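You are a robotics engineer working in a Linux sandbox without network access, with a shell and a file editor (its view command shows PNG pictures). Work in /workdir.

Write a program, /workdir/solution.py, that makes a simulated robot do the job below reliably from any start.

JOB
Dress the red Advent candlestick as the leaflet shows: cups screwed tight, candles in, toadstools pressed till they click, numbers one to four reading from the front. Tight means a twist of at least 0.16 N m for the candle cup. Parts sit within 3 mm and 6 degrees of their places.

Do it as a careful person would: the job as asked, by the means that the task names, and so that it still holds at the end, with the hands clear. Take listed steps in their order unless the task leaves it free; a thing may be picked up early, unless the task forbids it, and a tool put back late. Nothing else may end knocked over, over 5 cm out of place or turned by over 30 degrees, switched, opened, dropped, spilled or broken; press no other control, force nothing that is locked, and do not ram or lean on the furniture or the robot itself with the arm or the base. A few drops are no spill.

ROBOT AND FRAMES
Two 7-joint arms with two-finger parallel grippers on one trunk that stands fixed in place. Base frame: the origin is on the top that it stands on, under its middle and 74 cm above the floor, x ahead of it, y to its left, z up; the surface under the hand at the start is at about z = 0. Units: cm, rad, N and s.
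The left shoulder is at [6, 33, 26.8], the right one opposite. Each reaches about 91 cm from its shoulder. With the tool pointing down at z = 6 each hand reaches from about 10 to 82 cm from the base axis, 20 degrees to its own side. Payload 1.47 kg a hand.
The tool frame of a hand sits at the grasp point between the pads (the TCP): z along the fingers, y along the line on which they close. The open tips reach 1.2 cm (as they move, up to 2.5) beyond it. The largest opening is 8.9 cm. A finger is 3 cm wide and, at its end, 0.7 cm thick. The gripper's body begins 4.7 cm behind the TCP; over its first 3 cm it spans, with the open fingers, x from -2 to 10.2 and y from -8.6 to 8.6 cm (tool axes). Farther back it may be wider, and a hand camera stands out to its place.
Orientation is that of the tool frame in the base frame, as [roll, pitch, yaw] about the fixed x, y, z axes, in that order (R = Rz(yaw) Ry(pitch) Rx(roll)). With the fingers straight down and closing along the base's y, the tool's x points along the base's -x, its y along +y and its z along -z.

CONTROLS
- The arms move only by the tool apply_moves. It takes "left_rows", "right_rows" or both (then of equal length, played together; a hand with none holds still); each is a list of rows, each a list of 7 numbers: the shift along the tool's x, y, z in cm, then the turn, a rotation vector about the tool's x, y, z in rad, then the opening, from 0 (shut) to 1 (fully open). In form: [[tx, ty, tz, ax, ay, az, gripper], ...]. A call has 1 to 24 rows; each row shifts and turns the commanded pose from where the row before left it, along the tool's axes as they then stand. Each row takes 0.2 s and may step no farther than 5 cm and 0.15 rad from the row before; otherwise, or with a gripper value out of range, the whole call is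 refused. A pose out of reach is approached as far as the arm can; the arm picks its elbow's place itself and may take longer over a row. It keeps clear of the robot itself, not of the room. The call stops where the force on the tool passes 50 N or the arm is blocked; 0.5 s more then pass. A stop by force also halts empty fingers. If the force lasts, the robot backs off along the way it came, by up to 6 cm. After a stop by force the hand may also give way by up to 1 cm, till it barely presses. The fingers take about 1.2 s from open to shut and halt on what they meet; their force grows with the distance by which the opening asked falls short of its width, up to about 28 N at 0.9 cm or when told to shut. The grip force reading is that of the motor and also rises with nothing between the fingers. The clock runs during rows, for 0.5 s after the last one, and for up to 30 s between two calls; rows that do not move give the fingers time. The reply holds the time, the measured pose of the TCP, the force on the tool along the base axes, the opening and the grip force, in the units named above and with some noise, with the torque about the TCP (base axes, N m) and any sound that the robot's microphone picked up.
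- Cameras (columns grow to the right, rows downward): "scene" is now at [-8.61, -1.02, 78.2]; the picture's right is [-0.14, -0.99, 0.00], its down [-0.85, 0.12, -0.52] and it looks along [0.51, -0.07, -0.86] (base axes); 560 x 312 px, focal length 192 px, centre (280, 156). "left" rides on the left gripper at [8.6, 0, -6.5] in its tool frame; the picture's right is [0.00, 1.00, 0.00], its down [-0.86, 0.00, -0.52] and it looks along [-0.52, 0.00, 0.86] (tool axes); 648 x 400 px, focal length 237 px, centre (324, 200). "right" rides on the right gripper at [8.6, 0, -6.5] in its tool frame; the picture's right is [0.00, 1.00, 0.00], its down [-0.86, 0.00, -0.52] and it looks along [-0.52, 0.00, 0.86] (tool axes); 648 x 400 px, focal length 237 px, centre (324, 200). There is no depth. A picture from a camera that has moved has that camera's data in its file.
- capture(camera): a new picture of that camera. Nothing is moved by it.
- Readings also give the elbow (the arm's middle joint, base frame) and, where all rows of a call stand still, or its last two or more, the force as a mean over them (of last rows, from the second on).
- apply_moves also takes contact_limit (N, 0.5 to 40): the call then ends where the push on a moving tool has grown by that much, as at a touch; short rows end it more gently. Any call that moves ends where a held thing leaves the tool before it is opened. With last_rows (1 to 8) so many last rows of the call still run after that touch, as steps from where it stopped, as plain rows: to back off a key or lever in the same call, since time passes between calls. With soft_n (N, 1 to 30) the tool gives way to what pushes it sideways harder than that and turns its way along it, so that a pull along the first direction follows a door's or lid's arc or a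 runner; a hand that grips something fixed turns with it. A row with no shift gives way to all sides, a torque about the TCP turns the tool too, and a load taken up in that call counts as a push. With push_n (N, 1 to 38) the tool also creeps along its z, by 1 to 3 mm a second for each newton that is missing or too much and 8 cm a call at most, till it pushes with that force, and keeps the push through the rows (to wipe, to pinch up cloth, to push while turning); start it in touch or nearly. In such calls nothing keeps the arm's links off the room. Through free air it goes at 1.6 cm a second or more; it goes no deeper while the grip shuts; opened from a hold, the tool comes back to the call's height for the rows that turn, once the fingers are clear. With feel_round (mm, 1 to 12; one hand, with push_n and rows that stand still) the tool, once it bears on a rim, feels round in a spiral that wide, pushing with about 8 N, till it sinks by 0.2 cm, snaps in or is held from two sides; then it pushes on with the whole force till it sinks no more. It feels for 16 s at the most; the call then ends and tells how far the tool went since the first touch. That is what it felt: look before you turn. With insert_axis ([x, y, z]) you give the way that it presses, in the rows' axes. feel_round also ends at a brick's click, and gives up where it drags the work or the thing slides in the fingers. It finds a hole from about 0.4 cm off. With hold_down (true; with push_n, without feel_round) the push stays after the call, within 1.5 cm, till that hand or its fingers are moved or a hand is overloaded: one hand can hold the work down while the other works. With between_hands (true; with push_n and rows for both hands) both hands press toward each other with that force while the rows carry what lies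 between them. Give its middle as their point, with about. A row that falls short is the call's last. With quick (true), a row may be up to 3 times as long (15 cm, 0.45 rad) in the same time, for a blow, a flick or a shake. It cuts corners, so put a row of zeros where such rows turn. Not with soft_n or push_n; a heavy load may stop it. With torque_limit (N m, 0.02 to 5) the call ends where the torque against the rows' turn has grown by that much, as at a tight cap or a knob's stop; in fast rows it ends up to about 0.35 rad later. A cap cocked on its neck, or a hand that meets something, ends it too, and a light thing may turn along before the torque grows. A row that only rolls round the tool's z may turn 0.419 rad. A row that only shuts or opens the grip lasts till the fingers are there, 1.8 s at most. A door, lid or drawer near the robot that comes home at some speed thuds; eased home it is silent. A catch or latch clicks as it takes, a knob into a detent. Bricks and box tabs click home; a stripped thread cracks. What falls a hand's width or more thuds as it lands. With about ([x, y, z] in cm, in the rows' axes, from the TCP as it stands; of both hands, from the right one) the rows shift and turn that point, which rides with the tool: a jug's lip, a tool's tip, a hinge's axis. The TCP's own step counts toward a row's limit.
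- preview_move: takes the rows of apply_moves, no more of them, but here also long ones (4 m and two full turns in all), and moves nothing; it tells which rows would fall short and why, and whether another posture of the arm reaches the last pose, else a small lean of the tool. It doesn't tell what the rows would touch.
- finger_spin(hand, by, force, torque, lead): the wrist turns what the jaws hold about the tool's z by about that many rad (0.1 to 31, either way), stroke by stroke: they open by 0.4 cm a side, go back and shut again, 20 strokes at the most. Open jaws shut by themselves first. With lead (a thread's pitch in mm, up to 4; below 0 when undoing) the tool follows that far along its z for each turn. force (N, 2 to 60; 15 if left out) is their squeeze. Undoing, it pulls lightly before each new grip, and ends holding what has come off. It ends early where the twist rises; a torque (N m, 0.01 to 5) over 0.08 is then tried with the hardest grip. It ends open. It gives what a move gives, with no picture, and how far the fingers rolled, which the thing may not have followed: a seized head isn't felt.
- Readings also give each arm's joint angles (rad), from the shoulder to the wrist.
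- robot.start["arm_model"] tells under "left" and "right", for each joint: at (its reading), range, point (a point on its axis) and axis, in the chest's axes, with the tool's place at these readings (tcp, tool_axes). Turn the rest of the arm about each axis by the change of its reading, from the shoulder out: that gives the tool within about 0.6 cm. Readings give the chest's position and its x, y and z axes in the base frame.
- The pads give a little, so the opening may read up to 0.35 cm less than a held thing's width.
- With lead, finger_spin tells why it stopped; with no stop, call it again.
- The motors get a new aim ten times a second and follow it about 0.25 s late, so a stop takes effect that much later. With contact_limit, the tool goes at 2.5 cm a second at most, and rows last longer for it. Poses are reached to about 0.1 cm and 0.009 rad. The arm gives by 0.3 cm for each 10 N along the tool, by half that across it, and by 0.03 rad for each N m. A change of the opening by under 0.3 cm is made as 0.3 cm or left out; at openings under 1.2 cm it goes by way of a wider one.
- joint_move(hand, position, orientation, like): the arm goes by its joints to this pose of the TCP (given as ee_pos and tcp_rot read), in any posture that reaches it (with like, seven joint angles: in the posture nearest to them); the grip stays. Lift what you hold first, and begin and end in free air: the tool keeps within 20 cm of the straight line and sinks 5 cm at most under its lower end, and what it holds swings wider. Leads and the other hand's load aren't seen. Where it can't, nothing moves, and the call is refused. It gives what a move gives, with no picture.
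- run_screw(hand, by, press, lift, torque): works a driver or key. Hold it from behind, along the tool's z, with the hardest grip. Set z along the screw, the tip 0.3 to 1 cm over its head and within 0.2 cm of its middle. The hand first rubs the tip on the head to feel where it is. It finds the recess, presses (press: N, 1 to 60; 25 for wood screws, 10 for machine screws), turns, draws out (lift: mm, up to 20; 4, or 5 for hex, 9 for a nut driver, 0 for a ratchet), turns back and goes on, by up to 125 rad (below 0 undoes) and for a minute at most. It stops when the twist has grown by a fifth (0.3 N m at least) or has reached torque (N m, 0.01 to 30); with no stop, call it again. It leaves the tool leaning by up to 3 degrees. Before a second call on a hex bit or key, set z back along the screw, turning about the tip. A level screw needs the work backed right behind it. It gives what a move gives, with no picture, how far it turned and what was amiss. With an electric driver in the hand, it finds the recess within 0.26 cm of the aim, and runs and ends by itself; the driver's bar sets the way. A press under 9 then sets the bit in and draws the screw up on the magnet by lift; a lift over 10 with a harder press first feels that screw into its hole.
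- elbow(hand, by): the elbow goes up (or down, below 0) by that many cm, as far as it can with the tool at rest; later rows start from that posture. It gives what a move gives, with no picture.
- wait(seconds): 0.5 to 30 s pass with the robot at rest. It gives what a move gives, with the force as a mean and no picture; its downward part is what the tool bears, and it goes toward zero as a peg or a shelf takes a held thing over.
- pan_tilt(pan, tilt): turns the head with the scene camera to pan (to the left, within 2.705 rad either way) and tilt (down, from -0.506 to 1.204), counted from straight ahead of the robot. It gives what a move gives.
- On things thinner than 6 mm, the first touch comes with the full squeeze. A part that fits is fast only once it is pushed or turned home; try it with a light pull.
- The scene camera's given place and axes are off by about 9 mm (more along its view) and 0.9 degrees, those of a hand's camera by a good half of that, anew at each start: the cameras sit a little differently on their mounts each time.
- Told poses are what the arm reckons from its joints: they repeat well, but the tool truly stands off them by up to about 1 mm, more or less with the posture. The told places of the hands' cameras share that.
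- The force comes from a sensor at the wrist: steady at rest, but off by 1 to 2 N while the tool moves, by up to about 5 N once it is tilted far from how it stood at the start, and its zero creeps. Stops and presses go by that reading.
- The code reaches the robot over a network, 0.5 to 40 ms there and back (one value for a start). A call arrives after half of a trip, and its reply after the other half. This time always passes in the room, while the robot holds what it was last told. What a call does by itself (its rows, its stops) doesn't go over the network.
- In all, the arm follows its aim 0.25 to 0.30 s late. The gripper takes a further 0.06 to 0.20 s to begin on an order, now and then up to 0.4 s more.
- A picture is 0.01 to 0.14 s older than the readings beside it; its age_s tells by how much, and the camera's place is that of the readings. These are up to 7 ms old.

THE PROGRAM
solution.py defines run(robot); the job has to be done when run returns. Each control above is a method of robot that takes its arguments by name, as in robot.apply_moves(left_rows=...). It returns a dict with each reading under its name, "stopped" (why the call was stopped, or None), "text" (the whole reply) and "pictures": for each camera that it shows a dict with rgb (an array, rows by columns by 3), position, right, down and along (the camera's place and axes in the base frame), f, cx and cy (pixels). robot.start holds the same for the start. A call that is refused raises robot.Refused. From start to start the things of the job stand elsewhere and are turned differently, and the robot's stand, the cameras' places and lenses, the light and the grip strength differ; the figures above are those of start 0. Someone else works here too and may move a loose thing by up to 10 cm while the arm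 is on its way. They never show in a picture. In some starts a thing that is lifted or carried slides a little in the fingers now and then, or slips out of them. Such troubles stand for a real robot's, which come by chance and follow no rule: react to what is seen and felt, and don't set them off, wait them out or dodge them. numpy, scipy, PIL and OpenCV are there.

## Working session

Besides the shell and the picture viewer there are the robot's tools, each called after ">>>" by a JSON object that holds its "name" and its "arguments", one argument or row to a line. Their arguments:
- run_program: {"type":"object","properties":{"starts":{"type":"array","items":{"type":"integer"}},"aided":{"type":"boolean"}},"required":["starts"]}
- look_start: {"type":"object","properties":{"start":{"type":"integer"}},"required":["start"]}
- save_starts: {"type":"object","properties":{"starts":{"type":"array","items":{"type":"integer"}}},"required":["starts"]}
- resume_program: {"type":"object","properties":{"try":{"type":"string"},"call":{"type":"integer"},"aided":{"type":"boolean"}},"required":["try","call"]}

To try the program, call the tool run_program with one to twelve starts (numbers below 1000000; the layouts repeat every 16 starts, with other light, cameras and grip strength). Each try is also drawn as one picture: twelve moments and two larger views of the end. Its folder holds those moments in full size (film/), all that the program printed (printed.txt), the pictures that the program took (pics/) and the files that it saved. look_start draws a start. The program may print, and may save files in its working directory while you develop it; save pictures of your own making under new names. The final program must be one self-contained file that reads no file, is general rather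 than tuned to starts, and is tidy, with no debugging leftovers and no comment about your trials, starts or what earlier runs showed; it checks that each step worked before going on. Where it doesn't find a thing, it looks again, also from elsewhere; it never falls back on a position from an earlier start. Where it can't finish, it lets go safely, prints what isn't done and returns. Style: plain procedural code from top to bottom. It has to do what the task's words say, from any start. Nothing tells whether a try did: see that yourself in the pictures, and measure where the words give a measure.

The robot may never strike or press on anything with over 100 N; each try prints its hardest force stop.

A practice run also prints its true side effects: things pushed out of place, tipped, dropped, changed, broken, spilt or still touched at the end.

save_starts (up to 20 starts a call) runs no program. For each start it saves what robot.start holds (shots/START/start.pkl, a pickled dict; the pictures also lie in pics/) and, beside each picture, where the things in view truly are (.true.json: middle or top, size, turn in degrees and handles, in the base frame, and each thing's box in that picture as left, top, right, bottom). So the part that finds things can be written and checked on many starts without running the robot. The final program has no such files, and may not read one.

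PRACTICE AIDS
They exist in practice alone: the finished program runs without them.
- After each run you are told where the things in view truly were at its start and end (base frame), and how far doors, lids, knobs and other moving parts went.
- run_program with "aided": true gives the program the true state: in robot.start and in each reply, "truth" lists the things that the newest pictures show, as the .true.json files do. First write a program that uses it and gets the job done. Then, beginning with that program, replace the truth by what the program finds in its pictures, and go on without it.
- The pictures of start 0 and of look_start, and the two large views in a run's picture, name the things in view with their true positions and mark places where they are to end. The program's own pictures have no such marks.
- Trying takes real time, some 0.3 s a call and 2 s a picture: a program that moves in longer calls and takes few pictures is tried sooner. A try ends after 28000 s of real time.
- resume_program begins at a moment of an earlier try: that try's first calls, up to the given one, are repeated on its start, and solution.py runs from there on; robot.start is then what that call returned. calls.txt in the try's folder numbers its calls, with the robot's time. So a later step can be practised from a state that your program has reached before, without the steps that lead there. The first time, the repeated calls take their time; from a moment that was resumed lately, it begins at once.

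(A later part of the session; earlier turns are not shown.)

```bash
cd /workdir; cat runs/012_start16/log.txt | tail -80; cat src/x_probe.py
```

```text
[159 #0] spin [ 41.   -18.34   8.42] yaw 2.173 F [-0.2, 0.4, 0.0] M [-0.06, -0.03, 0.0] 4.56 fingers rolled: 16.93 / strokes: 6
[159 #0] shut [ 40.99 -18.34   8.43] yaw 2.173 F [-0.4, 0.2, 0.1] M [-0.07, 0.0, 0.01] 3.0 
[159 #0] push [ 40.99 -18.35   8.43] yaw 2.173 F [-3.4, 5.9, 10.3] M [0.08, 0.09, 0.01] 3.0 
[159 #0] lim [ 41.   -18.34   8.4 ] yaw 1.698 F [-1.4, 4.1, 6.6] M [0.04, 0.02, 0.03] 3.0 
[159 #0] still [ 41.   -18.34   8.39] yaw 1.696 F [-1.3, 3.8, 6.7] M [0.07, 0.0, -0.01] 3.0 
[159 #0] step [ 41.   -18.34   8.39] yaw 1.660 F [-1.0, 4.3, 6.7] M [0.07, 0.08, 0.03] 3.0 
[159 #0] step [ 40.99 -18.34   8.39] yaw 1.635 F [-1.3, 3.4, 6.8] M [0.08, 0.03, 0.02] 3.0 
[159 #0] step [ 40.99 -18.34   8.38] yaw 1.628 F [-1.5, 3.7, 6.7] M [0.04, 0.02, 0.02] 3.0 left hand out of reach, approached as far as the arm can: row 1 (row 1: joint 7 at its end (1 is at the shoulder); short by 0.0 cm and 0.017 rad)
[159 #0] step [ 41.01 -18.31   8.37] yaw 1.627 F [-1.2, 3.1, 6.3] M [0.09, -0.04, -0.02] 3.0 left hand out of reach, approached as far as the arm can: row 1 (row 1: joint 7 at its end (1 is at the shoulder); short by 0.0 cm and 0.035 rad)
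[159 #0] step [ 41.01 -18.31   8.37] yaw 1.627 F [-1.2, 3.1, 6.2] M [0.07, -0.04, -0.02] 3.0 left hand out of reach, approached as far as the arm can: row 1 (row 1: joint 7 at its end (1 is at the shoulder); short by 0.0 cm and 0.035 rad)
[159 #0] step [ 41.01 -18.31   8.37] yaw 1.627 F [-1.1, 3.1, 6.3] M [0.07, -0.03, -0.02] 3.0 left hand out of reach, approached as far as the arm can: row 1 (row 1: joint 7 at its end (1 is at the shoulder); short by 0.0 cm and 0.035 rad)
[159 #0] step [ 41.01 -18.31   8.37] yaw 1.627 F [-1.1, 3.1, 6.2] M [0.06, -0.03, -0.02] 3.0 left hand out of reach, approached as far as the arm can: row 1 (row 1: joint 7 at its end (1 is at the shoulder); short by 0.0 cm and 0.035 rad)
[159 #0] step [ 41.01 -18.31   8.37] yaw 1.627 F [-1.2, 3.1, 6.2] M [0.07, -0.04, -0.02] 3.0 left hand out of reach, approached as far as the arm can: row 1 (row 1: joint 7 at its end (1 is at the shoulder); short by 0.0 cm and 0.035 rad)
[159 #0] step [ 41.01 -18.31   8.37] yaw 1.627 F [-1.3, 3.1, 6.2] M [0.04, -0.05, 0.0] 3.0 left hand out of reach, approached as far as the arm can: row 1 (row 1: joint 7 at its end (1 is at the shoulder); short by 0.0 cm and 0.035 rad)
[159 #0] step [ 41.01 -18.31   8.37] yaw 1.627 F [-1.3, 3.1, 6.2] M [0.05, -0.06, 0.01] 3.0 left hand out of reach, approached as far as the arm can: row 1 (row 1: joint 7 at its end (1 is at the shoulder); short by 0.0 cm and 0.035 rad)
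[159 #0] step [ 41.01 -18.31   8.37] yaw 1.627 F [-1.2, 3.2, 6.2] M [0.04, -0.03, 0.01] 3.0 left hand out of reach, approached as far as the arm can: row 1 (row 1: joint 7 at its end (1 is at the shoulder); short by 0.0 cm and 0.035 rad)
[159 #0] step [ 41.01 -18.31   8.37] yaw 1.627 F [-1.3, 3.2, 6.2] M [0.03, -0.05, 0.01] 3.0 left hand out of reach, approached as far as the arm can: row 1 (row 1: joint 7 at its end (1 is at the shoulder); short by 0.0 cm and 0.035 rad)
[159 #0] step [ 41.01 -18.31   8.37] yaw 1.627 F [-1.3, 3.2, 6.2] M [0.03, -0.06, 0.01] 3.0 left hand out of reach, approached as far as the arm can: row 1 (row 1: joint 7 at its end (1 is at the shoulder); short by 0.0 cm and 0.035 rad)
[159 #0] step [ 41.01 -18.31   8.37] yaw 1.627 F [-1.2, 3.0, 6.1] M [0.04, -0.05, 0.01] 3.0 left hand out of reach, approached as far as the arm can: row 1 (row 1: joint 7 at its end (1 is at the shoulder); short by 0.0 cm and 0.035 rad)
[159 #0] step [ 41.01 -18.31   8.37] yaw 1.627 F [-1.2, 3.1, 6.2] M [0.04, -0.05, 0.01] 3.0 left hand out of reach, approached as far as the arm can: row 1 (row 1: joint 7 at its end (1 is at the shoulder); short by 0.0 cm and 0.035 rad)
[159 #0] step [ 41.01 -18.31   8.37] yaw 1.628 F [-1.3, 3.1, 6.2] M [0.03, -0.05, 0.01] 3.0 left hand out of reach, approached as far as the arm can: row 1 (row 1: joint 7 at its end (1 is at the shoulder); short by 0.0 cm and 0.035 rad)
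[159 #0] step [ 41.01 -18.31   8.37] yaw 1.628 F [-1.3, 3.1, 6.1] M [0.03, -0.05, 0.01] 3.0 left hand out of reach, approached as far as the arm can: row 1 (row 1: joint 7 at its end (1 is at the shoulder); short by 0.0 cm and 0.035 rad)
[159 #0] step [ 41.01 -18.31   8.37] yaw 1.628 F [-1.2, 3.1, 6.1] M [0.02, -0.04, 0.01] 3.0 left hand out of reach, approached as far as the arm can: row 1 (row 1: joint 7 at its end (1 is at the shoulder); short by 0.0 cm and 0.035 rad)
[159 #0] step [ 41.01 -18.31   8.37] yaw 1.627 F [-1.2, 3.0, 6.2] M [0.03, -0.05, 0.01] 3.0 left hand out of reach, approached as far as the arm can: row 1 (row 1: joint 7 at its end (1 is at the shoulder); short by 0.0 cm and 0.035 rad)
[159 #0] step [ 41.01 -18.31   8.37] yaw 1.627 F [-1.2, 2.9, 6.1] M [0.03, -0.04, 0.01] 3.0 left hand out of reach, approached as far as the arm can: row 1 (row 1: joint 7 at its end (1 is at the shoulder); short by 0.0 cm and 0.035 rad)
[159 #0] step [ 41.01 -18.31   8.37] yaw 1.627 F [-1.2, 3.1, 6.1] M [0.01, -0.04, 0.01] 3.0 left hand out of reach, approached as far as the arm can: row 1 (row 1: joint 7 at its end (1 is at the shoulder); short by 0.0 cm and 0.035 rad)
[159 #0] step [ 41.01 -18.31   8.37] yaw 1.627 F [-1.2, 2.9, 6.1] M [0.03, -0.04, 0.01] 3.0 left hand out of reach, approached as far as the arm can: row 1 (row 1: joint 7 at its end (1 is at the shoulder); short by 0.0 cm and 0.035 rad)
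def run(robot):
    state.update(robot=robot, reading=robot.start); h='left'
    def say(tag,d): log(tag,np.array(d['left_ee_pos']),'yaw %.3f'%d['left_tcp_rot'][2],'F',d['left_contact_force'],'M',d['left_moment'],d['left_opening'],extra(d)[:150])
    say('spin',robot.finger_spin(hand=h,by=31,force=20,torque=0.06,lead=1.0))
    say('shut',robot.apply_moves(left_rows=[[0]*7]))
    say('push',robot.apply_moves(left_rows=[[0]*7]*3,push_n=8))
    say('lim',robot.apply_moves(left_rows=[[0,0,0,0,0,0.02,0]]*24,push_n=8,torque_limit=0.2))
    say('still',robot.apply_moves(left_rows=[[0]*7]*3))
    for k in range(22):
        say('step',robot.apply_moves(left_rows=[[0,0,0,0,0,0.03,0]]+[[0]*7]*2,push_n=8))
```

```bash
cd /workdir; cat mk.sh; wc -l src/*; cat src/1_head.py src/2_shapes.py
```

```text
#!/bin/sh
cd /workdir; cat src/[1-9]_*.py "$@" > solution.py; python -m pyflakes solution.py 2>/dev/null | head; python -c "import ast;ast.parse(open('solution.py').read())"; wc -l solution.py
  110 src/1_head.py
  141 src/2_shapes.py
  209 src/3_see.py
  110 src/4_spot.py
  221 src/5_move.py
  117 src/6_look.py
  323 src/7_work.py
   62 src/dev.py
   10 src/x_probe.py
   11 src/x_survey.py
 1314 total
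"""Dresses the Advent candlestick in the leaflet's order: cups, toadstools, numbers, candles.

Lengths are in cm, poses are 4 x 4 matrices in the base frame. A part's frame has its origin
in the middle of its lower end and z up its axis. The trough's frame lies in the middle of
its top, with x to the right and y to the back, as seen from its front.
Things are found by matching their outlines to the edges in the pictures.
"""
import cv2
import numpy as np
from scipy.ndimage import gaussian_filter1d
from scipy.optimize import linear_sum_assignment
from scipy.spatial.transform import Rotation

SIDE = {"left": 1, "right": -1}
FULL_OPENING = 8.88
ELBOW_OUT = [1.4, -0.6, -0.9, 2.3, -0.6, 1.3, 0.0]
UP = np.array([0.0, 0.0, 1.0])
FINGERS_DOWN = np.diag([-1.0, 1.0, -1.0, 1.0])

BOARD_TOP, BOARD_HALF = 0.94, np.array([17, 43])
TROUGH_HEIGHT, TROUGH_HALF = 3.16, np.array([17, 5])
STUDS = [(x, 2.0) for x in (-12.6, -4.2, 4.2, 12.6)]
HOLES = [(x, -1.2) for x in (-8.4, 0.0, 8.4)]
SLOTS = [(x, -3.0) for x in (-12.6, -4.2, 4.2, 12.6)]
NUMBERS = ("number one", "number two", "number three", "number four")
JOBS = [*(("cup", s) for s in STUDS), *(("toadstool", h) for h in HOLES), *zip(NUMBERS, SLOTS),
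        *(("candle", s) for s in STUDS)]
TIGHT = 0.23
NO_ROOM = -15

# A part stands "foot" above the board, hidden up to "holder", or lies at one of its "tilts". The fingers take it
# where it is "width" wide, their tips "tips" above its lower end; when it lies, at "waist", where it is "girth" wide.
# Above the trough's top, its lower end meets the socket at "mouth", is let go at "rest" and ends at "home".
PARTS = {
    "cup": dict(length=3.74, foot=0.0, holder=0.0, tilts=(102, 60), width=3.05, tips=1.85, waist=1.47, girth=4.0,
                mouth=1.1, rest=0.38, home=0.0),
    "toadstool": dict(length=5.05, foot=0.2, holder=1.38, tilts=(92, 73), width=2.95, tips=1.8, waist=3.6, girth=2.95,
                      mouth=0.0, rest=-0.55, home=-1.2),
    "candle": dict(length=11.93, foot=0.0, holder=1.7, tilts=(90,), width=2.2, tips=7.6, waist=7.0, girth=2.2,
                   mouth=3.74, rest=1.58, home=1.58),
    **{number: dict(length=6.1, foot=0.2, holder=1.45, tilts=(90, -90), width=0.6, tips=2.4, waist=1.55, girth=3.0,
                    mouth=0.0, rest=-1.2, home=-1.2) for number in NUMBERS},
}

state = {}


# ---------------------------------------------------------------- poses

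def frame(place=(0, 0, 0), turn=(0, 0, 0)):
    """The pose with this place and this rotation vector."""
    pose = np.eye(4)
    pose[:3, :3] = Rotation.from_rotvec(np.array(turn, float)).as_matrix()
    pose[:3, 3] = place
    return pose


def inverse(pose):
    return np.linalg.inv(pose)


def carry(pose, points):
    return np.asarray(points, float) @ pose[:3, :3].T + pose[:3, 3]


def shifted(pose, by):
    pose = pose.copy()
    pose[:3, 3] += by
    return pose


def raised(pose, by):
    return shifted(pose, by * UP)


def turn_of(pose):
    return Rotation.from_matrix(pose[:3, :3]).as_rotvec()


def bearing(v):
    return np.arctan2(v[1], v[0])


def unit(v):
    return v / (np.linalg.norm(v, axis=-1, keepdims=True) + 1e-12)


def upright(pose):
    return pose[2, 2] > 0.9


def tool_pose(place, heading, lean=0.0, roll=0.0):
    """Fingers down, the camera looking along heading; lean swings the fingers away from the camera."""
    pose = frame(place)
    pose[:3, :3] = Rotation.from_euler("ZXY", [heading, roll, -lean]).as_matrix()
    return pose @ FINGERS_DOWN


def tool_angles(pose):
    heading, roll, lean = Rotation.from_matrix((pose @ FINGERS_DOWN)[:3, :3]).as_euler("ZXY")
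    return np.array([heading, -lean, roll])


def lattice(xs, ys, zs):
    return np.stack(np.meshgrid(xs, ys, zs), -1).reshape(-1, 3).astype(float)


def grid(reach, step):
    ticks = np.arange(-reach, reach + 0.001, step)
    return lattice(ticks, ticks, [0])


# ---------------------------------------------------------------- what the things look like

def circle(x, y, radius, count=16):
    angles = np.arange(count) * 2 * np.pi / count
    return np.column_stack([x + radius * np.cos(angles), y + radius * np.sin(angles)])


def rectangle(x, y, half_x, half_y):
    return np.array([x, y]) + np.array([[-1, -1], [1, -1], [1, 1], [-1, 1]]) * [half_x, half_y]


def along_sides(polygon, step):
    """Evenly spread points on a closed polygon, with the direction of its side at each."""
    points, directions = [], []
    for a, b in zip(polygon, np.roll(polygon, -1, axis=0)):
        count = max(1, round(np.linalg.norm(b - a) / step))
        points += [a + (b - a) * (k + 0.5) / count for k in range(count)]
        directions += [unit(b - a)] * count
    return np.array(points), np.array(directions)


def corners(polygon):
    sides = unit(np.roll(polygon, -1, axis=0) - polygon)
    return polygon[(sides * np.roll(sides, 1, axis=0)).sum(1) < 0.85]


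def on_stencil(points):
    return np.asarray(points) * 40 + [120, 20]


def stencil(polygon):
    return cv2.fillPoly(np.zeros((540, 240), np.uint8), [np.int32(np.round(on_stencil(polygon)))], 1)


def solid_shape(section, **pieces):
    """Joins the pieces of a shape. Its bulk is a thinned cloud of all its points, to keep clear of."""
    shape = {name: np.concatenate(points) for name, points in pieces.items()}
    bulk = np.concatenate(pieces["edges"] + pieces.get("skin", []))
    bulk = bulk[np.unique(np.round(bulk / 0.7), axis=0, return_index=True)[1]]
    return {**shape, "section": cv2.erode(section, np.ones((3, 3))), "bulk": bulk}


def turned_shape(profile):
    """A round part, from its radii and heights counted anticlockwise."""
    profile = np.array(profile, float)
    edges, tangents, skin, normals = [], [], [], []
    for radius, height in corners(profile):
        if radius > 0.2:
            ring = circle(0, 0, 1, int(radius * 21))
            edges.append(np.insert(radius * ring, 2, height, axis=1))
            tangents.append(np.insert(ring[:, ::-1] * [-1, 1], 2, 0, axis=1))
    ring = circle(0, 0, 1, 48)
    for (radius, height), (outward, upward) in zip(*along_sides(profile, 0.22)):
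        if radius > 0.2 and upward > 0.05:
            skin.append(np.insert(radius * ring, 2, height, axis=1))
            normals.append(np.insert(upward * ring, 2, -outward, axis=1))
    return solid_shape(stencil(profile), edges=edges, tangents=tangents, skin=skin, normals=normals)


def slab_shape(section, half):
    """A thing cut from a slab that is twice half thick, from its section in x and z."""
    edges, tangents = [], []
    for border in cv2.findContours(section, cv2.RETR_LIST, cv2.CHAIN_APPROX_NONE)[0]:
        polygon = (cv2.approxPolyDP(border, 1.5, True)[:, 0] - on_stencil([0, 0])) / 40
        points, directions = along_sides(polygon, 0.35)
        for face in (-half, half):
            edges.append(np.insert(points, 1, face, axis=1))
            tangents.append(np.insert(directions, 1, 0, axis=1))
        for across in np.arange(0.13 - half, half, 0.34):
            edges.append(np.insert(corners(polygon), 1, across, axis=1))
            tangents.append(np.tile([0, 1, 0], (len(corners(polygon)), 1)))
    return {**solid_shape(section, edges=edges, tangents=tangents), "half": half}


def sign_shape(stroke):
    """A sign, from the middle line of its numeral."""
    section = stencil(rectangle(0, 0.6, 0.8, 0.6)) | stencil(rectangle(0, 1.55, 1.5, 0.35))
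    return slab_shape(cv2.polylines(section, [np.int32(np.round(on_stencil(stroke)))], False, 1, 26), 0.3)


def flat_shape(borders):
    points, directions = (np.concatenate(a) for a in zip(*[along_sides(b, 0.5) for b in borders]))
    return {"edges": np.insert(points, 2, 0, axis=1), "tangents": np.insert(directions, 2, 0, axis=1)}


MOSS = [rectangle(0, 0, 16.3, 4.3), *(circle(x, y, 1.2)[::-1] for x, y in STUDS),
        *(circle(x, y, 0.8, 14)[::-1] for x, y in HOLES), *(rectangle(x, y, 1.6, 0.62)[::-1] for x, y in SLOTS)]
DOME = [(1.5 * np.cos(a), 3.75 + 1.3 * np.sin(a)) for a in np.linspace(0, np.pi / 2, 10)]
SHAPES = {
    "board": flat_shape([rectangle(0, 0, *BOARD_HALF)]),
    "trough": {**flat_shape(MOSS), "bulk": np.r_[lattice(np.linspace(-17, 17, 25), np.linspace(-5, 5, 8), [0]),
                                                 np.insert(STUDS, 2, 1.1, axis=1)]},
    "cup": turned_shape([(0, 0), (1.2, 0), (1.2, 1.4), (2.0, 1.4), (2.0, 1.54), (1.53, 1.54), (1.53, 3.74), (1.23, 3.74),
                         (1.15, 1.58), (0, 1.58)]),
    "candle": turned_shape([(0, 0), (1.1, 0), (1.1, 10.75), (0.37, 11.93), (0, 11.93)]),
    "toadstool": turned_shape([(0, 0), (0.29, 0), (0.29, 1.2), (0.78, 1.2), (0.55, 3.3), (1.48, 3.3), *DOME]),
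    "ring": turned_shape([(0.35, 0), (1.1, 0), (1.1, 1.38), (0.35, 1.38)]),
    "collar": turned_shape([(1.2, 0), (1.8, 0), (1.8, 1.7), (1.2, 1.7)]),
    "block": slab_shape(stencil(rectangle(0, 0.6, 2.05, 0.6)), 1.2),
    "number one": sign_shape([(-0.68, 4.85), (0.15, 5.78), (0.15, 2.0)]),
    "number two": sign_shape([(-0.85, 5.1), (-0.56, 5.6), (0.08, 5.77), (0.68, 5.5), (0.95, 4.92), (0.65, 4.1),
                              (-0.8, 2.35), (0.9, 2.35)]),
    "number three": sign_shape([(-0.9, 5.45), (-0.15, 5.8), (0.6, 5.45), (0.82, 4.9), (0.0, 4.05), (0.84, 3.5),
                                (0.87, 2.65), (0.2, 2.3), (-0.9, 2.33)]),
    "number four": sign_shape([(1.2, 3.15), (-1.13, 3.15), (0.5, 5.75), (0.5, 2.0)]),
}
HOLDERS = {"toadstool": "ring", "candle": "collar"}


def bulk(kind, pose):
    return carry(pose, SHAPES[kind]["bulk"])


def surface(kind):
    return np.concatenate([SHAPES[kind][name] for name in ("edges", "skin") if name in SHAPES[kind]])


def middle(kind, pose):
    return carry(pose, SHAPES[kind]["edges"].mean(0))


def fingertip(opening):
    """How far the tips stand beyond the TCP."""
    return np.sqrt(5.5 ** 2 - (opening / 2 - 0.9) ** 2) - 3.0


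def hand_boxes(opening):
    """The hand as boxes in the tool frame, each as its lower and upper corner: four of the body, then the fingers."""
    tip, gap = fingertip(opening), opening / 2
    boxes = [[[-2.2, -5.2, -8], [2.2, 5.2, -4.7]], [[-3.8, -5.2, -15], [3.8, 5.2, -8]],
             [[-5, -5, -27], [5, 5, -15]], [[3.8, -1.7, -10], [10.2, 1.7, -4.7]]]
    for near, far, top, end in ((0, 0.7, -1, 0), (0, 1.3, -4, -1), (0, 2.2, -5.2, -4), (0.5, 4.3, -8, -5.2)):
        for a, b in ((gap + near, gap + far), (-gap - far, -gap - near)):
            boxes.append([[-1.5, a, tip + top], [1.5, b, tip + end]])
    return np.array(boxes)


def box_corners(boxes):
    return boxes[:, lattice([0, 1], [0, 1], [0, 1]).astype(int), [0, 1, 2]]
```

```bash
cd /workdir; cat src/3_see.py src/4_spot.py
```

```text
# ---------------------------------------------------------------- pictures

def view_of(picture, name):
    """A picture with its field of edges: their doubled direction, at a length that stays below 1."""
    rgb = picture["rgb"].astype(np.float32)
    told = np.eye(4)
    told[:3] = np.column_stack([picture[key] for key in ("right", "down", "along", "position")])
    light = np.log(cv2.GaussianBlur(rgb, (0, 0), 0.7) + 14)
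    slope = (cv2.Sobel(light, -1, 1, 0) + 1j * cv2.Sobel(light, -1, 0, 1)) / 8
    doubled = (slope ** 2).sum(2)
    doubled /= abs(doubled) + 0.045 ** 2
    return {"camera": name, "told": told, "f": picture["f"], "centre": np.array([picture["cx"], picture["cy"]]) - 0.5,
            "rgb": rgb, "field": np.dstack([doubled.real, doubled.imag]).astype(np.float32),
            "open": np.ones(rgb.shape[:2], np.float32), "blurred": {}}


def without(view, clouds):
    """The view with the patches left out that these clouds of points cover."""
    free = np.ones_like(view["open"])
    for points in clouds:
        cv2.fillConvexPoly(free, cv2.convexHull(np.int32(project(view, points).clip(-3000, 3000))), 0)
    free = cv2.erode(free, np.ones((5, 5)))
    return {**view, "open": view["open"] * free, "field": view["field"] * free[..., None], "blurred": {}}


def camera(view):
    return view["told"] @ state["mount"][view["camera"]]


def project(view, points):
    local = carry(inverse(camera(view)), points)
    return view["f"] * local[..., :2] / np.maximum(local[..., 2:], 0.5) + view["centre"]


def on_level(view, pixels, height):
    """Where the rays through the pixels meet a level plane."""
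    eye = camera(view)
    rays = np.insert((pixels - view["centre"]) / view["f"], 2, 1, axis=-1) @ eye[:3, :3].T
    return eye[:3, 3] + rays * (height - eye[2, 3]) / rays[..., 2:]


def sample(image, pixels):
    if not pixels.size:
        return np.zeros(pixels.shape[:2] + image.shape[2:], image.dtype)
    return cv2.remap(image, pixels.astype(np.float32), None, cv2.INTER_LINEAR)


# ---------------------------------------------------------------- matching outlines

def over(name, half, points):
    return (abs(carry(inverse(state[name]), points)[..., :2]) < half).all(-1)


def ground(points):
    """The height of the table, the board or the trough under these points."""
    moss = points[..., 2] - carry(inverse(state["trough"]), points)[..., 2]
    return np.where(over("trough", TROUGH_HALF, points), moss, BOARD_TOP * over("board", BOARD_HALF, points))


def hidden_below(kind, pose):
    """The height up to which a standing part is hidden by its holder or by the trough."""
    if kind not in PARTS or not upright(pose):
        return -np.inf
    return max(BOARD_TOP + PARTS[kind]["holder"], ground(pose[:3, 3])) - 0.05


def outline(kind, pose, view):
    """The points of a thing that show as edges, and the direction across the edge at each."""
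    shape, eye = SHAPES[kind], carry(inverse(pose), camera(view)[:3, 3])
    points = shape["edges"]
    across = unit(np.cross(eye - points, shape["tangents"]))
    if "skin" in shape:
        grazing = abs((unit(eye - shape["skin"]) * shape["normals"]).sum(1)) < 0.066
        points, across = np.r_[points, shape["skin"][grazing]], np.r_[across, shape["normals"][grazing]]
    shown = carry(pose, points)[:, 2] > hidden_below(kind, pose)
    if "section" in shape:
        x, y, z = (points[:, None] + unit(eye - points)[:, None] * np.geomspace(0.12, 6, 30)[:, None]).T
        x, y = (np.hypot(x, y), 0) if "skin" in shape else (x, y)
        shown &= ~(sample(shape["section"], on_stencil(np.dstack([x, z]))) & (abs(y) < shape.get("half", 1) - 0.02)).any(0)
    return carry(pose, points[shown]), across[shown] @ pose[:3, :3].T


def agreement(kind, pose, views, shifts, blur):
    """For each shift of the pose, the share of the outline that lies along edges in the pictures."""
    total, seen = np.zeros(len(shifts)), np.zeros(len(shifts))
    for view in views:
        points, across = outline(kind, shifted(pose, shifts.mean(0)), view)
        if not len(points):
            continue
        if blur not in view["blurred"]:
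            view["blurred"][blur] = np.dstack([cv2.GaussianBlur(view["field"], (0, 0), blur), view["open"]])
        pick = slice(None, None, 1 + int(len(points) * blur / 120))
        found = sample(view["blurred"][blur], project(view, points[pick] + (shifts - shifts.mean(0))[:, None]))
        x, y = unit(across[pick] @ camera(view)[:3, :2]).T
        total += (found[..., 0] * (x * x - y * y) + found[..., 1] * 2 * x * y).mean(1)
        seen += found[..., 2].mean(1)
    return total / np.maximum(seen, (0.35 if kind == "trough" else 0.55) * len(views))


def match(kind, pose, views):
    return agreement(kind, pose, views, np.zeros((1, 3)), 0.5)[0]


def best_shift(kind, poses, views, shifts, blur=1.5):
    scores = np.array([agreement(kind, pose, views, shifts, blur) for pose in poses])
    which, where = np.unravel_index(scores.argmax(), scores.shape)
    return shifted(poses[which], shifts[where])


def gaps(kind, pose, view, reach):
    """Outline points that have an edge within reach pixels: place, pixels per cm of shift, and gap in pixels."""
    points, across = outline(kind, pose, view)
    eye = camera(view)
    flat = across @ eye[:3, :2]
    steps = np.arange(-reach - 1.5, reach + 1.51, 0.25)
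    pixels = project(view, points)[:, None] + steps[:, None] * unit(flat)[:, None]
    colours = sample(view["rgb"], pixels)
    change = gaussian_filter1d(colours, 2.5, axis=1, order=1) * 4 / (colours.mean((1, 2), keepdims=True) + 12)
    change = change[..., 1] - change[..., 0] if kind == "trough" else np.linalg.norm(change, axis=2)
    before, here, after = change[:, 5:-7], change[:, 6:-6], change[:, 7:-5]
    peaks = np.where((here >= before) & (here > after), here, 0) / (1 + (steps[6:-6] / reach) ** 2)
    rows, best = np.arange(len(points)), peaks.argmax(1)
    a, b, c = before[rows, best], here[rows, best], after[rows, best]
    gap = steps[6:-6][best] + 0.125 * (a - c) / np.minimum(a - 2 * b + c, -1e-6)
    good = (peaks[rows, best] > 0.035) & (sample(view["open"], pixels).min(1) > 0.99)
    scale = view["f"] / np.maximum((points - eye[:3, 3]) @ eye[:3, 2], 0.5) / np.linalg.norm(flat, axis=1)
    return points[good], (across * scale[:, None])[good], gap[good]


def slopes(points, across, pivot):
    """How the gaps change with a shift and a turn about the pivot, in the pivot's axes."""
    return np.column_stack([across @ pivot[:3, :3], np.cross(points - pivot[:3, 3], across) @ pivot[:3, :3]])


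def solve(slope, gap, reach, drift, spread):
    """A robust least squares step; drift is the way gone so far and spread what is likely of it."""
    step, firmness = np.zeros(len(spread)), 1 / np.maximum(spread, 1e-5) ** 2
    for _ in range(4):
        weighted = slope.T / (1 + ((gap - slope @ step) / max(0.45, reach / 4)) ** 2)
        step = np.linalg.solve(weighted @ slope + np.diag(firmness), weighted @ gap - firmness * drift)
    return step


def refine(kind, pose, views, spread, reaches=(3, 2, 1.5, 1.5), pivot=None):
    """Fits the pose to the pictures; spread tells how far it may shift along and turn about the pivot's axes."""
    drift = np.zeros(6)
    pivot = frame(middle(kind, pose)) if pivot is None else pivot
    for reach in reaches:
        points, across, gap = (np.concatenate(a) for a in zip(*[gaps(kind, pose, v, reach) for v in views]))
        step = solve(slopes(points, across, pivot), gap, reach, drift, np.array(spread))
        pose, drift = pivot @ frame(step[:3], step[3:]) @ inverse(pivot) @ pose, drift + step
    return pose


# ---------------------------------------------------------------- finding the trough and the board

def trough_in(view):
    poses = [frame([34, 0, BOARD_TOP + TROUGH_HEIGHT], a * UP) for a in np.radians(np.arange(0, 360, 3))]
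    return best_shift("trough", poses, [view], grid(24, 0.8))


def board_in(view, trough):
    poses = [frame([*trough[:2, 3], BOARD_TOP], a * UP) for a in np.radians(np.arange(-10, 10.1, 1))]
    return best_shift("board", poses, [view], grid(28, 0.7))


def trough_near(rough, view, reach, degrees, depths=(0,)):
    """The trough's pose in one picture: within reach of the rough one, turned by one of the degrees."""
    poses = [shifted(rough, depth * camera(view)[:3, 2]) @ frame(turn=a * UP) for a in np.radians(degrees) for depth in depths]
    pose = best_shift("trough", poses, [view], grid(reach, 0.3), 2.5)
    return refine("trough", pose, [view], [2, 2, 2, 0.1, 0.1, 0.1], (8, 6, 4, 3, 2, 1.5))


def height_over_board(trough):
    """How far the trough's bottom, where it is over the board, would hang above it."""
    bottom = carry(inverse(state["board"]) @ trough, lattice(np.linspace(-17, 17, 35), range(-5, 6), [-TROUGH_HEIGHT]))
    over = (abs(bottom[:, :2]) < BOARD_HALF).all(1)
    return bottom[over, 2].min() if over.any() else bottom[:, 2].min() + BOARD_TOP


def calibrate(hand, views, rough):
    """Finds the trough, and how the hand's camera sits on its mount, in pictures taken from several sides."""
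    either_way = [a + half for a in range(-4, 5, 2) for half in (0, 180)]
    fits = [(trough_near(rough, view, 4.5, either_way, np.arange(-3, 3.1)), view) for view in views]
    pose = max(fits, key=lambda fit: match("trough", fit[0], [fit[1]]))[0]
    marks = []
    for fit, view in fits:
        if match("trough", fit, [view]) > 0.6 and fit[:3, 0] @ pose[:3, 0] > 0:
            points, across, gap = gaps("trough", fit, view, 2)
            ray = unit(points + across * (gap / (across ** 2).sum(1))[:, None] - camera(view)[:3, 3])
            plane = unit(across - ray * (across * ray).sum(1, keepdims=True))
            marks.append((view, carry(inverse(fit), points), plane @ camera(view)[:3, :3]))
    if len(marks) < 3:
        return None
    drift, spread = np.zeros(12), np.array([5, 5, 0.002, 0.1, 0.1, 0.5, 1, 1, 1, 0.02, 0.02, 0.02])
    for reach in (30, 8, 2, 2, 2, 2):
        pose = raised(pose, -height_over_board(pose))
        rows, gap = [], []
        for view, local, plane in marks:
            eye, points = camera(view), carry(pose, local)
            across = plane @ eye[:3, :3].T * view["f"] / np.linalg.norm(points - eye[:3, 3], axis=1, keepdims=True)
            rows.append(np.column_stack([slopes(points, across, pose), -slopes(points, across, eye)]))
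            gap.append(((eye[:3, 3] - points) * across).sum(1))
        step = solve(np.concatenate(rows), np.concatenate(gap), reach, drift, spread)
        pose, drift = pose @ frame(step[:3], step[3:6]), drift + step
        state["mount"][hand] = state["mount"][hand] @ frame(step[6:9], step[9:])
    return pose


# ---------------------------------------------------------------- finding the parts

def attitudes(kind, lying):
    """Poses in which a thing can rest on level ground, with its middle over the origin."""
    headings = np.arange(0, 360 if lying else 180 if kind == "block" else 1, 15)
    for tilt in PARTS[kind]["tilts"] if lying else [0]:
        for heading in headings:
            pose = frame(turn=np.radians(heading) * UP) @ frame(turn=[np.radians(tilt), 0, 0])
            foot = PARTS[kind]["foot"] if kind in PARTS and not lying else 0
            yield shifted(pose, [*-middle(kind, pose)[:2], foot - bulk(kind, pose)[:, 2].min()])


def fitted(kind, pose, views, reach=0.8):
    """A thing near this pose, fitted to the pictures."""
    spread = [0.5, 0.5, 0.1, 0.01, 0.01, 0.3 * ("half" in SHAPES[kind])] if upright(pose) else [0.5, 0.5, 0.2, 0.2, 0.2, 0.3]
    pose = refine(kind, best_shift(kind, [pose], views, grid(reach, 0.2), 1.0), views, spread)
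    return {"kind": kind, "pose": pose, "match": match(kind, pose, views), "views": views}


def clash(one, other):
    """Whether two things would take the same room."""
    a, b = (carry(part["pose"], np.outer(np.linspace(0.15, 0.85, 8), UP) * SHAPES[part["kind"]]["edges"][:, 2].max())
            for part in (one, other))
    return np.linalg.norm(a[:, None] - b, axis=2).min() < 1.1


def likely_spots(kind, views, centre):
    """Places on the ground round the centre that have edges near them in the pictures, or red for a toadstool."""
    spots = centre + grid(22, 0.4)
    spots = spots[carry(inverse(state["board"]), spots)[:, 0] < BOARD_HALF[0] + 2]
    spots[:, 2] = ground(spots)
    signs = []
    for view in views:
        if kind == "toadstool":
            red = np.float32(view["rgb"][..., 0] > 1.3 * view["rgb"][..., 1:].sum(2) + 10)
            busy = cv2.blur(red, (41, 41)) > 0.03
        else:
            busy = cv2.blur(np.linalg.norm(view["field"], axis=2), (21, 21)) > 0.2
        signs.append(sample(np.float32(busy), project(view, spots + 2 * UP)[None])[0])
    return spots[np.mean(signs, axis=0) > 0.45]


def sightings(kind, lying, views, centre):
    """The likeliest poses of a kind of thing round the centre."""
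    poses, spots, found = list(attitudes(kind, lying)), likely_spots(kind, views, centre), []
    tiles = np.unique(spots[:, :2] // (9 if len(poses) > 1 else 4), axis=0, return_inverse=True)[1].ravel()
    scores = np.zeros((len(poses), len(spots)))
    for tile in np.unique(tiles):
        scores[:, tiles == tile] = [agreement(kind, pose, views, spots[tiles == tile], 1.5) for pose in poses]
    while len(found) < 10 and scores.max(initial=0) > 0.1:
        which, where = np.unravel_index(scores.argmax(), scores.shape)
        found.append(fitted(kind, shifted(poses[which], spots[where]), views))
        alike = [np.linalg.norm(turn_of(inverse(poses[which]) @ pose)) < 1 for pose in poses]
        scores[np.ix_(alike, np.linalg.norm(spots - spots[where], axis=1) < 2)] = 0
    return found


def best_of(kinds, lying, surveys):
    found = [thing for kind in set(kinds) for survey in surveys for thing in sightings(kind, lying, **survey)]
    return sorted(found, key=lambda thing: -thing["match"])


def find_holders(surveys):
    """Finds the blocks that the signs stand in and the empty rings of the toadstools."""
    for kind, count, least in (("block", 4, 0.4), ("ring", 3, 0.55)):
        for thing in best_of([kind], False, surveys):
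            free = over("board", BOARD_HALF, thing["pose"][:3, 3]) and not over("trough", TROUGH_HALF + 1, thing["pose"][:3, 3])
            if count and free and thing["match"] > least and not any(clash(thing, other) for other in state["holders"]):
                state["holders"].append(thing)
                count -= 1


def missing():
    """The kinds of the parts that are neither in place nor known to lie about."""
    kinds = [job[0] for job in JOBS if job not in state["placed"]]
    for part in state["loose"]:
        kinds.remove(part["kind"])
    return kinds


def admit(parts, least):
    for part in parts:
        if part["match"] > least and part["kind"] in missing():
            if not any(clash(part, other) for other in state["loose"] + placed_parts()):
                state["loose"].append(part)


def signs_in_blocks(surveys):
    """The missing signs, shared out among the blocks so that they match best in all."""
    blocks = [block for block in state["holders"] if block["kind"] == "block"
              and not any(clash(block, part) for part in state["loose"])]
    numbers, table = [number for number in NUMBERS if number in missing()], []
    for block in blocks:
        views = min(surveys, key=lambda survey: np.linalg.norm(survey["centre"] - block["pose"][:3, 3]))["views"]
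        poses = [block["pose"] @ frame(PARTS[NUMBERS[0]]["foot"] * UP, half * UP) for half in (0, np.pi)]
        table.append([max((fitted(number, pose, views, 0) for pose in poses), key=lambda sign: sign["match"])
                      for number in numbers])
    scores = np.reshape([[sign["match"] for sign in row] for row in table], (len(blocks), len(numbers)))
    return [table[row][column] for row, column in zip(*linear_sum_assignment(-scores))]


def find_parts(surveys, job=None):
    """Adds the missing parts that the surveys show to the loose ones: standing, in the job's socket, or lying."""
    admit(signs_in_blocks(surveys), 0.25)
    admit(best_of(set(missing()) - set(NUMBERS), False, surveys), 0.5)
    if job is not None:
        admit([fitted(job[0], socket_pose(job[1], PARTS[job[0]]["rest"]), surveys[0]["views"], 0)], 0.4)
    admit(best_of(missing(), True, surveys), 0.3)
```

```bash
cd /workdir; cat src/5_move.py src/6_look.py
```

```text
# ---------------------------------------------------------------- moving the arms

def order(name, **arguments):
    reply = getattr(state["robot"], name)(**arguments)
    if "left_ee_pos" in reply:
        state["reading"] = reply
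    return reply


def reading(hand, name):
    return state["reading"][hand + "_" + name]


def tool(hand):
    pose = frame(reading(hand, "ee_pos"))
    pose[:3, :3] = Rotation.from_euler("xyz", reading(hand, "tcp_rot")).as_matrix()
    return pose


def azimuth(hand, pose):
    """Direction from the shoulder to the wrist."""
    return bearing(carry(pose, [0, 0, -20]) - [6, 33 * SIDE[hand], 0])


def wrist_angle(hand, pose):
    """About where the last joint stands with the tool in this pose and the elbow up."""
    return (SIDE[hand] * (tool_angles(pose)[0] - azimuth(hand, pose))) % (2 * np.pi) - np.pi


def unwound(hand, pose, joint):
    """The tool's angles, with the heading counted through as the last joint sees it."""
    angles = tool_angles(pose)
    expected = azimuth(hand, pose) + SIDE[hand] * (np.pi + joint)
    angles[0] += 2 * np.pi * np.round((expected - angles[0]) / (2 * np.pi))
    return angles


def rows_through(start, poses, opening):
    rows = []
    for pose in poses:
        step = inverse(start) @ pose
        rows.append([*step[:3, 3].tolist(), *turn_of(step).tolist(), float(opening / FULL_OPENING)])
        start = pose
    return rows


def line(start, end, step=3.0):
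    turn = turn_of(inverse(start) @ end)
    way = end[:3, 3] - start[:3, 3]
    count = int(max(1, np.ceil(np.linalg.norm(way) / step), np.ceil(np.linalg.norm(turn) / 0.12)))
    return [shifted(start, way * k / count) @ frame(turn=turn * k / count) for k in range(1, count + 1)]


def sweep(hand, start, end):
    """Poses from start to end that turn the way the wrist can go."""
    first = unwound(hand, start, reading(hand, "joint angles")[6])
    turn = unwound(hand, end, wrist_angle(hand, end)) - first
    way = end[:3, 3] - start[:3, 3]
    count = int(max(1, np.ceil(np.linalg.norm(way) / 4.4), np.ceil(np.linalg.norm(turn) / 0.125)))
    return [tool_pose(start[:3, 3] + way * k / count, *(first + turn * k / count)) for k in range(1, count + 1)]


def follow(hand, poses, opening=None, **options):
    """Leads the tool through the poses. Returns the reply of the last call made."""
    if opening is not None:
        state["opening"][hand] = opening
    while poses:
        part = (line(state["aim"][hand], poses[0], 4.9)[:-1] + poses)
        part, poses = part[:24], part[24:]
        rows = rows_through(state["aim"][hand], part, state["opening"][hand])
        reply = order("apply_moves", **{hand + "_rows": rows}, **options)
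        if reply["stopped"] or "push_n" in options or not arrived(hand, part[-1]):
            state["aim"][hand] = tool(hand)
        else:
            off = inverse(part[-1]) @ tool(hand)
            state["aim"][hand] = part[-1] @ frame(0.4 * off[:3, 3], 0.4 * turn_of(off))
        if reply["stopped"]:
            break
    return reply


def move(hand, pose, step=3.0, **options):
    return follow(hand, line(state["aim"][hand], pose, step), **options)


def rise(hand, by):
    return move(hand, raised(state["aim"][hand], by), 1.5)


def hold_still(hand, **options):
    return follow(hand, [state["aim"][hand]] * 3, **options)


def set_fingers(hand, opening):
    state["opening"][hand] = opening
    return order("apply_moves", **{hand + "_rows": [[0, 0, 0, 0, 0, 0, float(opening / FULL_OPENING)]]})


def arrived(hand, pose):
    miss = inverse(pose) @ tool(hand)
    return np.linalg.norm(miss[:3, 3]) < 0.4 and np.linalg.norm(turn_of(miss)) < 0.04


def settle_at(hand, pose):
    """Corrects the tool's place until it stands over the pose to about half a millimetre."""
    for _ in range(4):
        reply = follow(hand, line(state["aim"][hand], pose) + [pose])
        if reply["stopped"] or np.linalg.norm((tool(hand) - pose)[:2, 3]) < 0.05 and arrived(hand, pose):
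            break
    return arrived(hand, pose)


def holding(hand):
    return state["load"] is not None and reading(hand, "opening") > 0.5 * state["load"]["width"]


# ---------------------------------------------------------------- keeping clear

def socket_pose(socket, height, spin=0.0):
    return state["trough"] @ frame([*socket, height], spin * UP)


def placed_parts():
    return [{"kind": kind, "pose": socket_pose(socket, PARTS[kind]["home"])} for kind, socket in state["placed"]]


def obstacles(but=None):
    """Points on everything that stands on the board."""
    things = [{"kind": "trough", "pose": state["trough"]}, *state["holders"], *state["loose"], *placed_parts()]
    return np.concatenate([bulk(thing["kind"], thing["pose"]) for thing in things if thing is not but])


def clearance(pose, boxes, points):
    """How far boxes in the tool frame stay from the points and from the leaflet behind the board."""
    local = carry(inverse(pose), points)
    local = local[((local > boxes[:, 0].min(0) - 3) & (local < boxes[:, 1].max(0) + 3)).all(1), None]
    x, _, z = carry(inverse(state["board"]) @ pose, box_corners(boxes).reshape(-1, 3)).T
    behind = (BOARD_HALF[0] + 3 + 0.25 * z - x)[z < 30]
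    return min(np.maximum(boxes[:, 0] - local, local - boxes[:, 1]).max(2).min(initial=3), behind.min(initial=3))


def lowest(pose, boxes):
    return carry(pose, box_corners(boxes))[..., 2].min()


def loaded_hand(hand, opening=None):
    """The hand's boxes, with one more round what it holds and the way that this may slide."""
    boxes = hand_boxes(max(reading(hand, "opening"), opening or 0))
    if not holding(hand):
        return boxes
    points = bulk(state["load"]["kind"], state["load"]["pose"])
    points = np.r_[points, points - 1.8 * state["load"]["pose"][:3, 2]]
    return np.r_[boxes, [[points.min(0), points.max(0)]]]


def route(hand, goal, opening=None):
    """Up, across and down to the goal, as low as lets the hand and its load pass over everything."""
    start, boxes, points = state["aim"][hand], loaded_hand(hand, opening), obstacles()
    for height in np.arange(min(start[2, 3], goal[2, 3], 40), 42, 1.5):
        over_start, over_goal = (raised(p, max(0, height - p[2, 3])) for p in (start, goal))
        across = sweep(hand, over_start, over_goal)
        if all(lowest(p, boxes) > BOARD_TOP + 1.5 and clearance(p, boxes, points) > 1.4 for p in [over_start] + across):
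            break
    up = line(start, over_start) + [over_start] if height > start[2, 3] + 0.01 else []
    down = [over_goal] + line(over_goal, goal) if height > goal[2, 3] + 0.01 else []
    return up + across + down


def reachable(hand, poses):
    poses = poses[::-1][::len(poses) // 24 + 1][::-1]
    rows = rows_through(state["aim"][hand], poses, state["opening"][hand])
    return "fall short" not in order("preview_move", **{hand + "_rows": rows})["text"]


def rest_pose(hand):
    return tool_pose([27, 50 * SIDE[hand], 31], 0.85 * np.pi * SIDE[hand])


def park(hand):
    follow(hand, route(hand, rest_pose(hand)))
    state["parked"].add(hand)


def swing_elbow_out(hand):
    """Parks the hand with the elbow outward, a posture that reaches close to the shoulder too."""
    park(hand)
    pose = rest_pose(hand)
    try:
        order("joint_move", hand=hand, position=pose[:3, 3].tolist(), like=ELBOW_OUT,
              orientation=Rotation.from_matrix(pose[:3, :3]).as_euler("xyz").tolist())
    except state["robot"].Refused:
        pass
    state["aim"][hand] = tool(hand)


def go(hand, goals, above=0.0, opening=None):
    """Goes to stand above the first of the goals that is in reach. Returns that goal, or None."""
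    for other in set(SIDE) - state["parked"] - {hand}:
        park(other)
    for last_try in (False, True):
        for goal in goals[:10]:
            poses = route(hand, raised(goal, above), opening)
            if reachable(hand, poses + [goal]):
                state["parked"].discard(hand)
                if follow(hand, poses, opening)["stopped"]:
                    return None
                if arrived(hand, poses[-1]):
                    return goal
        if goals and not last_try:
            swing_elbow_out(hand)
    return None


def ease(hand, pose, opening, points):
    """How good a place this is for the hand: much room, and the wrist well within its range. Below NO_ROOM it is none."""
    boxes = hand_boxes(opening)
    room = min(clearance(pose, boxes, points), lowest(pose, boxes[:4]) - BOARD_TOP - 0.5, 1.2)
    wrist = abs(wrist_angle(hand, pose))
    return room - 3 * (room < 0.12) - 20 * (room < -0.3) - 0.1 * wrist - 3 * max(0, wrist - 2.3)


# ---------------------------------------------------------------- looking

def look(name):
    order("wait", seconds=0.5)
    view = view_of(order("capture", camera=name)["pictures"][name], name)
    if name not in SIDE:
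        return view
    return without(view, carry(tool(name), box_corners(hand_boxes(reading(name, "opening"))[4:])))


def look_from(hand, target, heading, distance, lean=0.0, opening=FULL_OPENING):
    """A picture of the target with the camera looking along about this heading; None if the arm can't get there."""
    boxes, points, goals = hand_boxes(opening), obstacles(), []
    for turn in (0, 0.3, -0.3, 0.6, -0.6):
        for away in (distance, distance + 4, distance + 8):
            pose = tool_pose(target, heading + turn, lean) @ frame(away * np.array([0.517, 0, -0.856]) - [8.6, 0, -6.5])
            if abs(wrist_angle(hand, pose)) < 2.6 and clearance(pose, boxes, points) > 1.8:
                goals.append(pose)
                break
    return None if go(hand, goals, opening=opening) is None else look(hand)


def look_around(hand, targets, distance, leans):
    """Pictures of the targets in turn, from sides that go once round the wrist's range."""
    stops = list(zip(targets, leans, np.radians(np.linspace(65, 295, len(targets)))))
    if reading(hand, "joint angles")[6] > 0:
        stops.reverse()
    views = [look_from(hand, target, azimuth(hand, frame(target)) + SIDE[hand] * angle, distance, lean)
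             for target, lean, angle in stops]
    return [view for view in views if view is not None]


def look_from_above(pan):
    """Finds the trough and the board roughly, from the head, with the hands out of the way."""
    for hand in set(SIDE) - state["parked"]:
        park(hand)
    order("pan_tilt", pan=pan, tilt=1.1)
    view = look("scene")
    state["trough"] = trough_in(view)
    state["board"] = board_in(view, state["trough"])


def find_trough(hand):
    """Measures the trough's pose, and the hand's camera with it. The board's place is corrected alike."""
    for distance, pan in ((24, 0.3), (28, -0.3), (32, 0.0)):
        targets = carry(state["trough"], [[-6, 0, 0], [6, 0, 0], [-6, 0, 0], [6, 0, 0]])
        views = look_around(hand, targets, distance, (-0.3, 0.0, -0.3, -0.1))
        trough = calibrate(hand, views, state["trough"]) if views else None
        if trough is not None:
            state.update(trough=trough, board=shifted(state["board"], (trough - state["trough"])[:3, 3] * [1, 1, 0]))
            return
        look_from_above(pan)
    raise RuntimeError(f"the {hand} camera does not make out the trough")


def track_trough(view, socket, hiding):
    """Brings the trough's pose up to date, as it may shift, turn or rock. Tells whether the picture shows it."""
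    view = without(view, [bulk(part["kind"], part["pose"]) for part in [*placed_parts(), hiding]])
    for reach, degrees, least in ((0.9, range(-4, 5, 2), 0.45), (11, range(-30, 31, 3), 0.6)):
        poses = [socket_pose(socket, 0, a) @ frame(-np.append(socket, 0)) for a in np.radians(degrees)]
        pose = best_shift("trough", poses, [view], grid(reach, 0.3), 2.5)
        for spread, reaches in (([0.5, 0.5, 0.3, 0.03, 0.03, 0.03], (6, 4, 3, 2)), ([0.1, 0.1, 0.1, 0.01, 0.01, 0.01], (1.5, 1.5))):
            pose = refine("trough", pose, [view], spread, reaches, pose @ frame([*socket, 0]))
        if match("trough", pose, [view]) > least:
            state["trough"] = pose
            return True
    return False


def survey(hand, place):
    centre = np.append(place[:2], ground(place))
    return {"views": look_around(hand, [centre + 2 * UP] * 4, 27, [-0.15] * 4), "centre": centre}


def hands_for(place):
    """Both hands, the nearer one first."""
    return ("left", "right") if place[1] > state["board"][1, 3] else ("right", "left")


def level_cameras():
    """Takes out the height error that a sagging trough leaves in the cameras: the cups stand on the board."""
    cups = [part["pose"] for part in state["loose"] if part["kind"] == "cup" and upright(part["pose"])]
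    error = np.median([cup[2, 3] - BOARD_TOP for cup in cups] or [0])
    for hand in SIDE:
        state["mount"][hand][:3, 3] += error * np.array([0, -0.52, 0.86])
    for thing in state["loose"] + state["holders"]:
        thing["pose"] = raised(thing["pose"], -error)
    state["trough"] = raised(state["trough"], -error)


def take_stock():
    """Finds the trough, the board and all the parts on it."""
    look_from_above(0.0)
    surveys = []
    for hand in SIDE:
        find_trough(hand)
        surveys.append(survey(hand, carry(state["board"], [-1, 29 * SIDE[hand], 0])))
    surveys = [each for each in surveys if each["views"]]
    find_holders(surveys)
    find_parts(surveys)
    level_cameras()
    state["holders"] += [{"kind": HOLDERS[part["kind"]], "pose": frame([*part["pose"][:2, 3], BOARD_TOP])}
                         for part in state["loose"] if part["kind"] in HOLDERS and upright(part["pose"])]


def search(job, near):
    """Looks for the missing parts: round this place first, then all over the board and the table before it."""
    for place in [near] + [carry(state["board"], [x, y, 0]) for x in (0, -15) for y in (0, 29, -29)]:
        for hand in hands_for(place):
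            if job[0] not in missing():
                return
            seen = survey(hand, place)
            if len(seen["views"]) > 1:
                find_parts([seen], job)
                break
```

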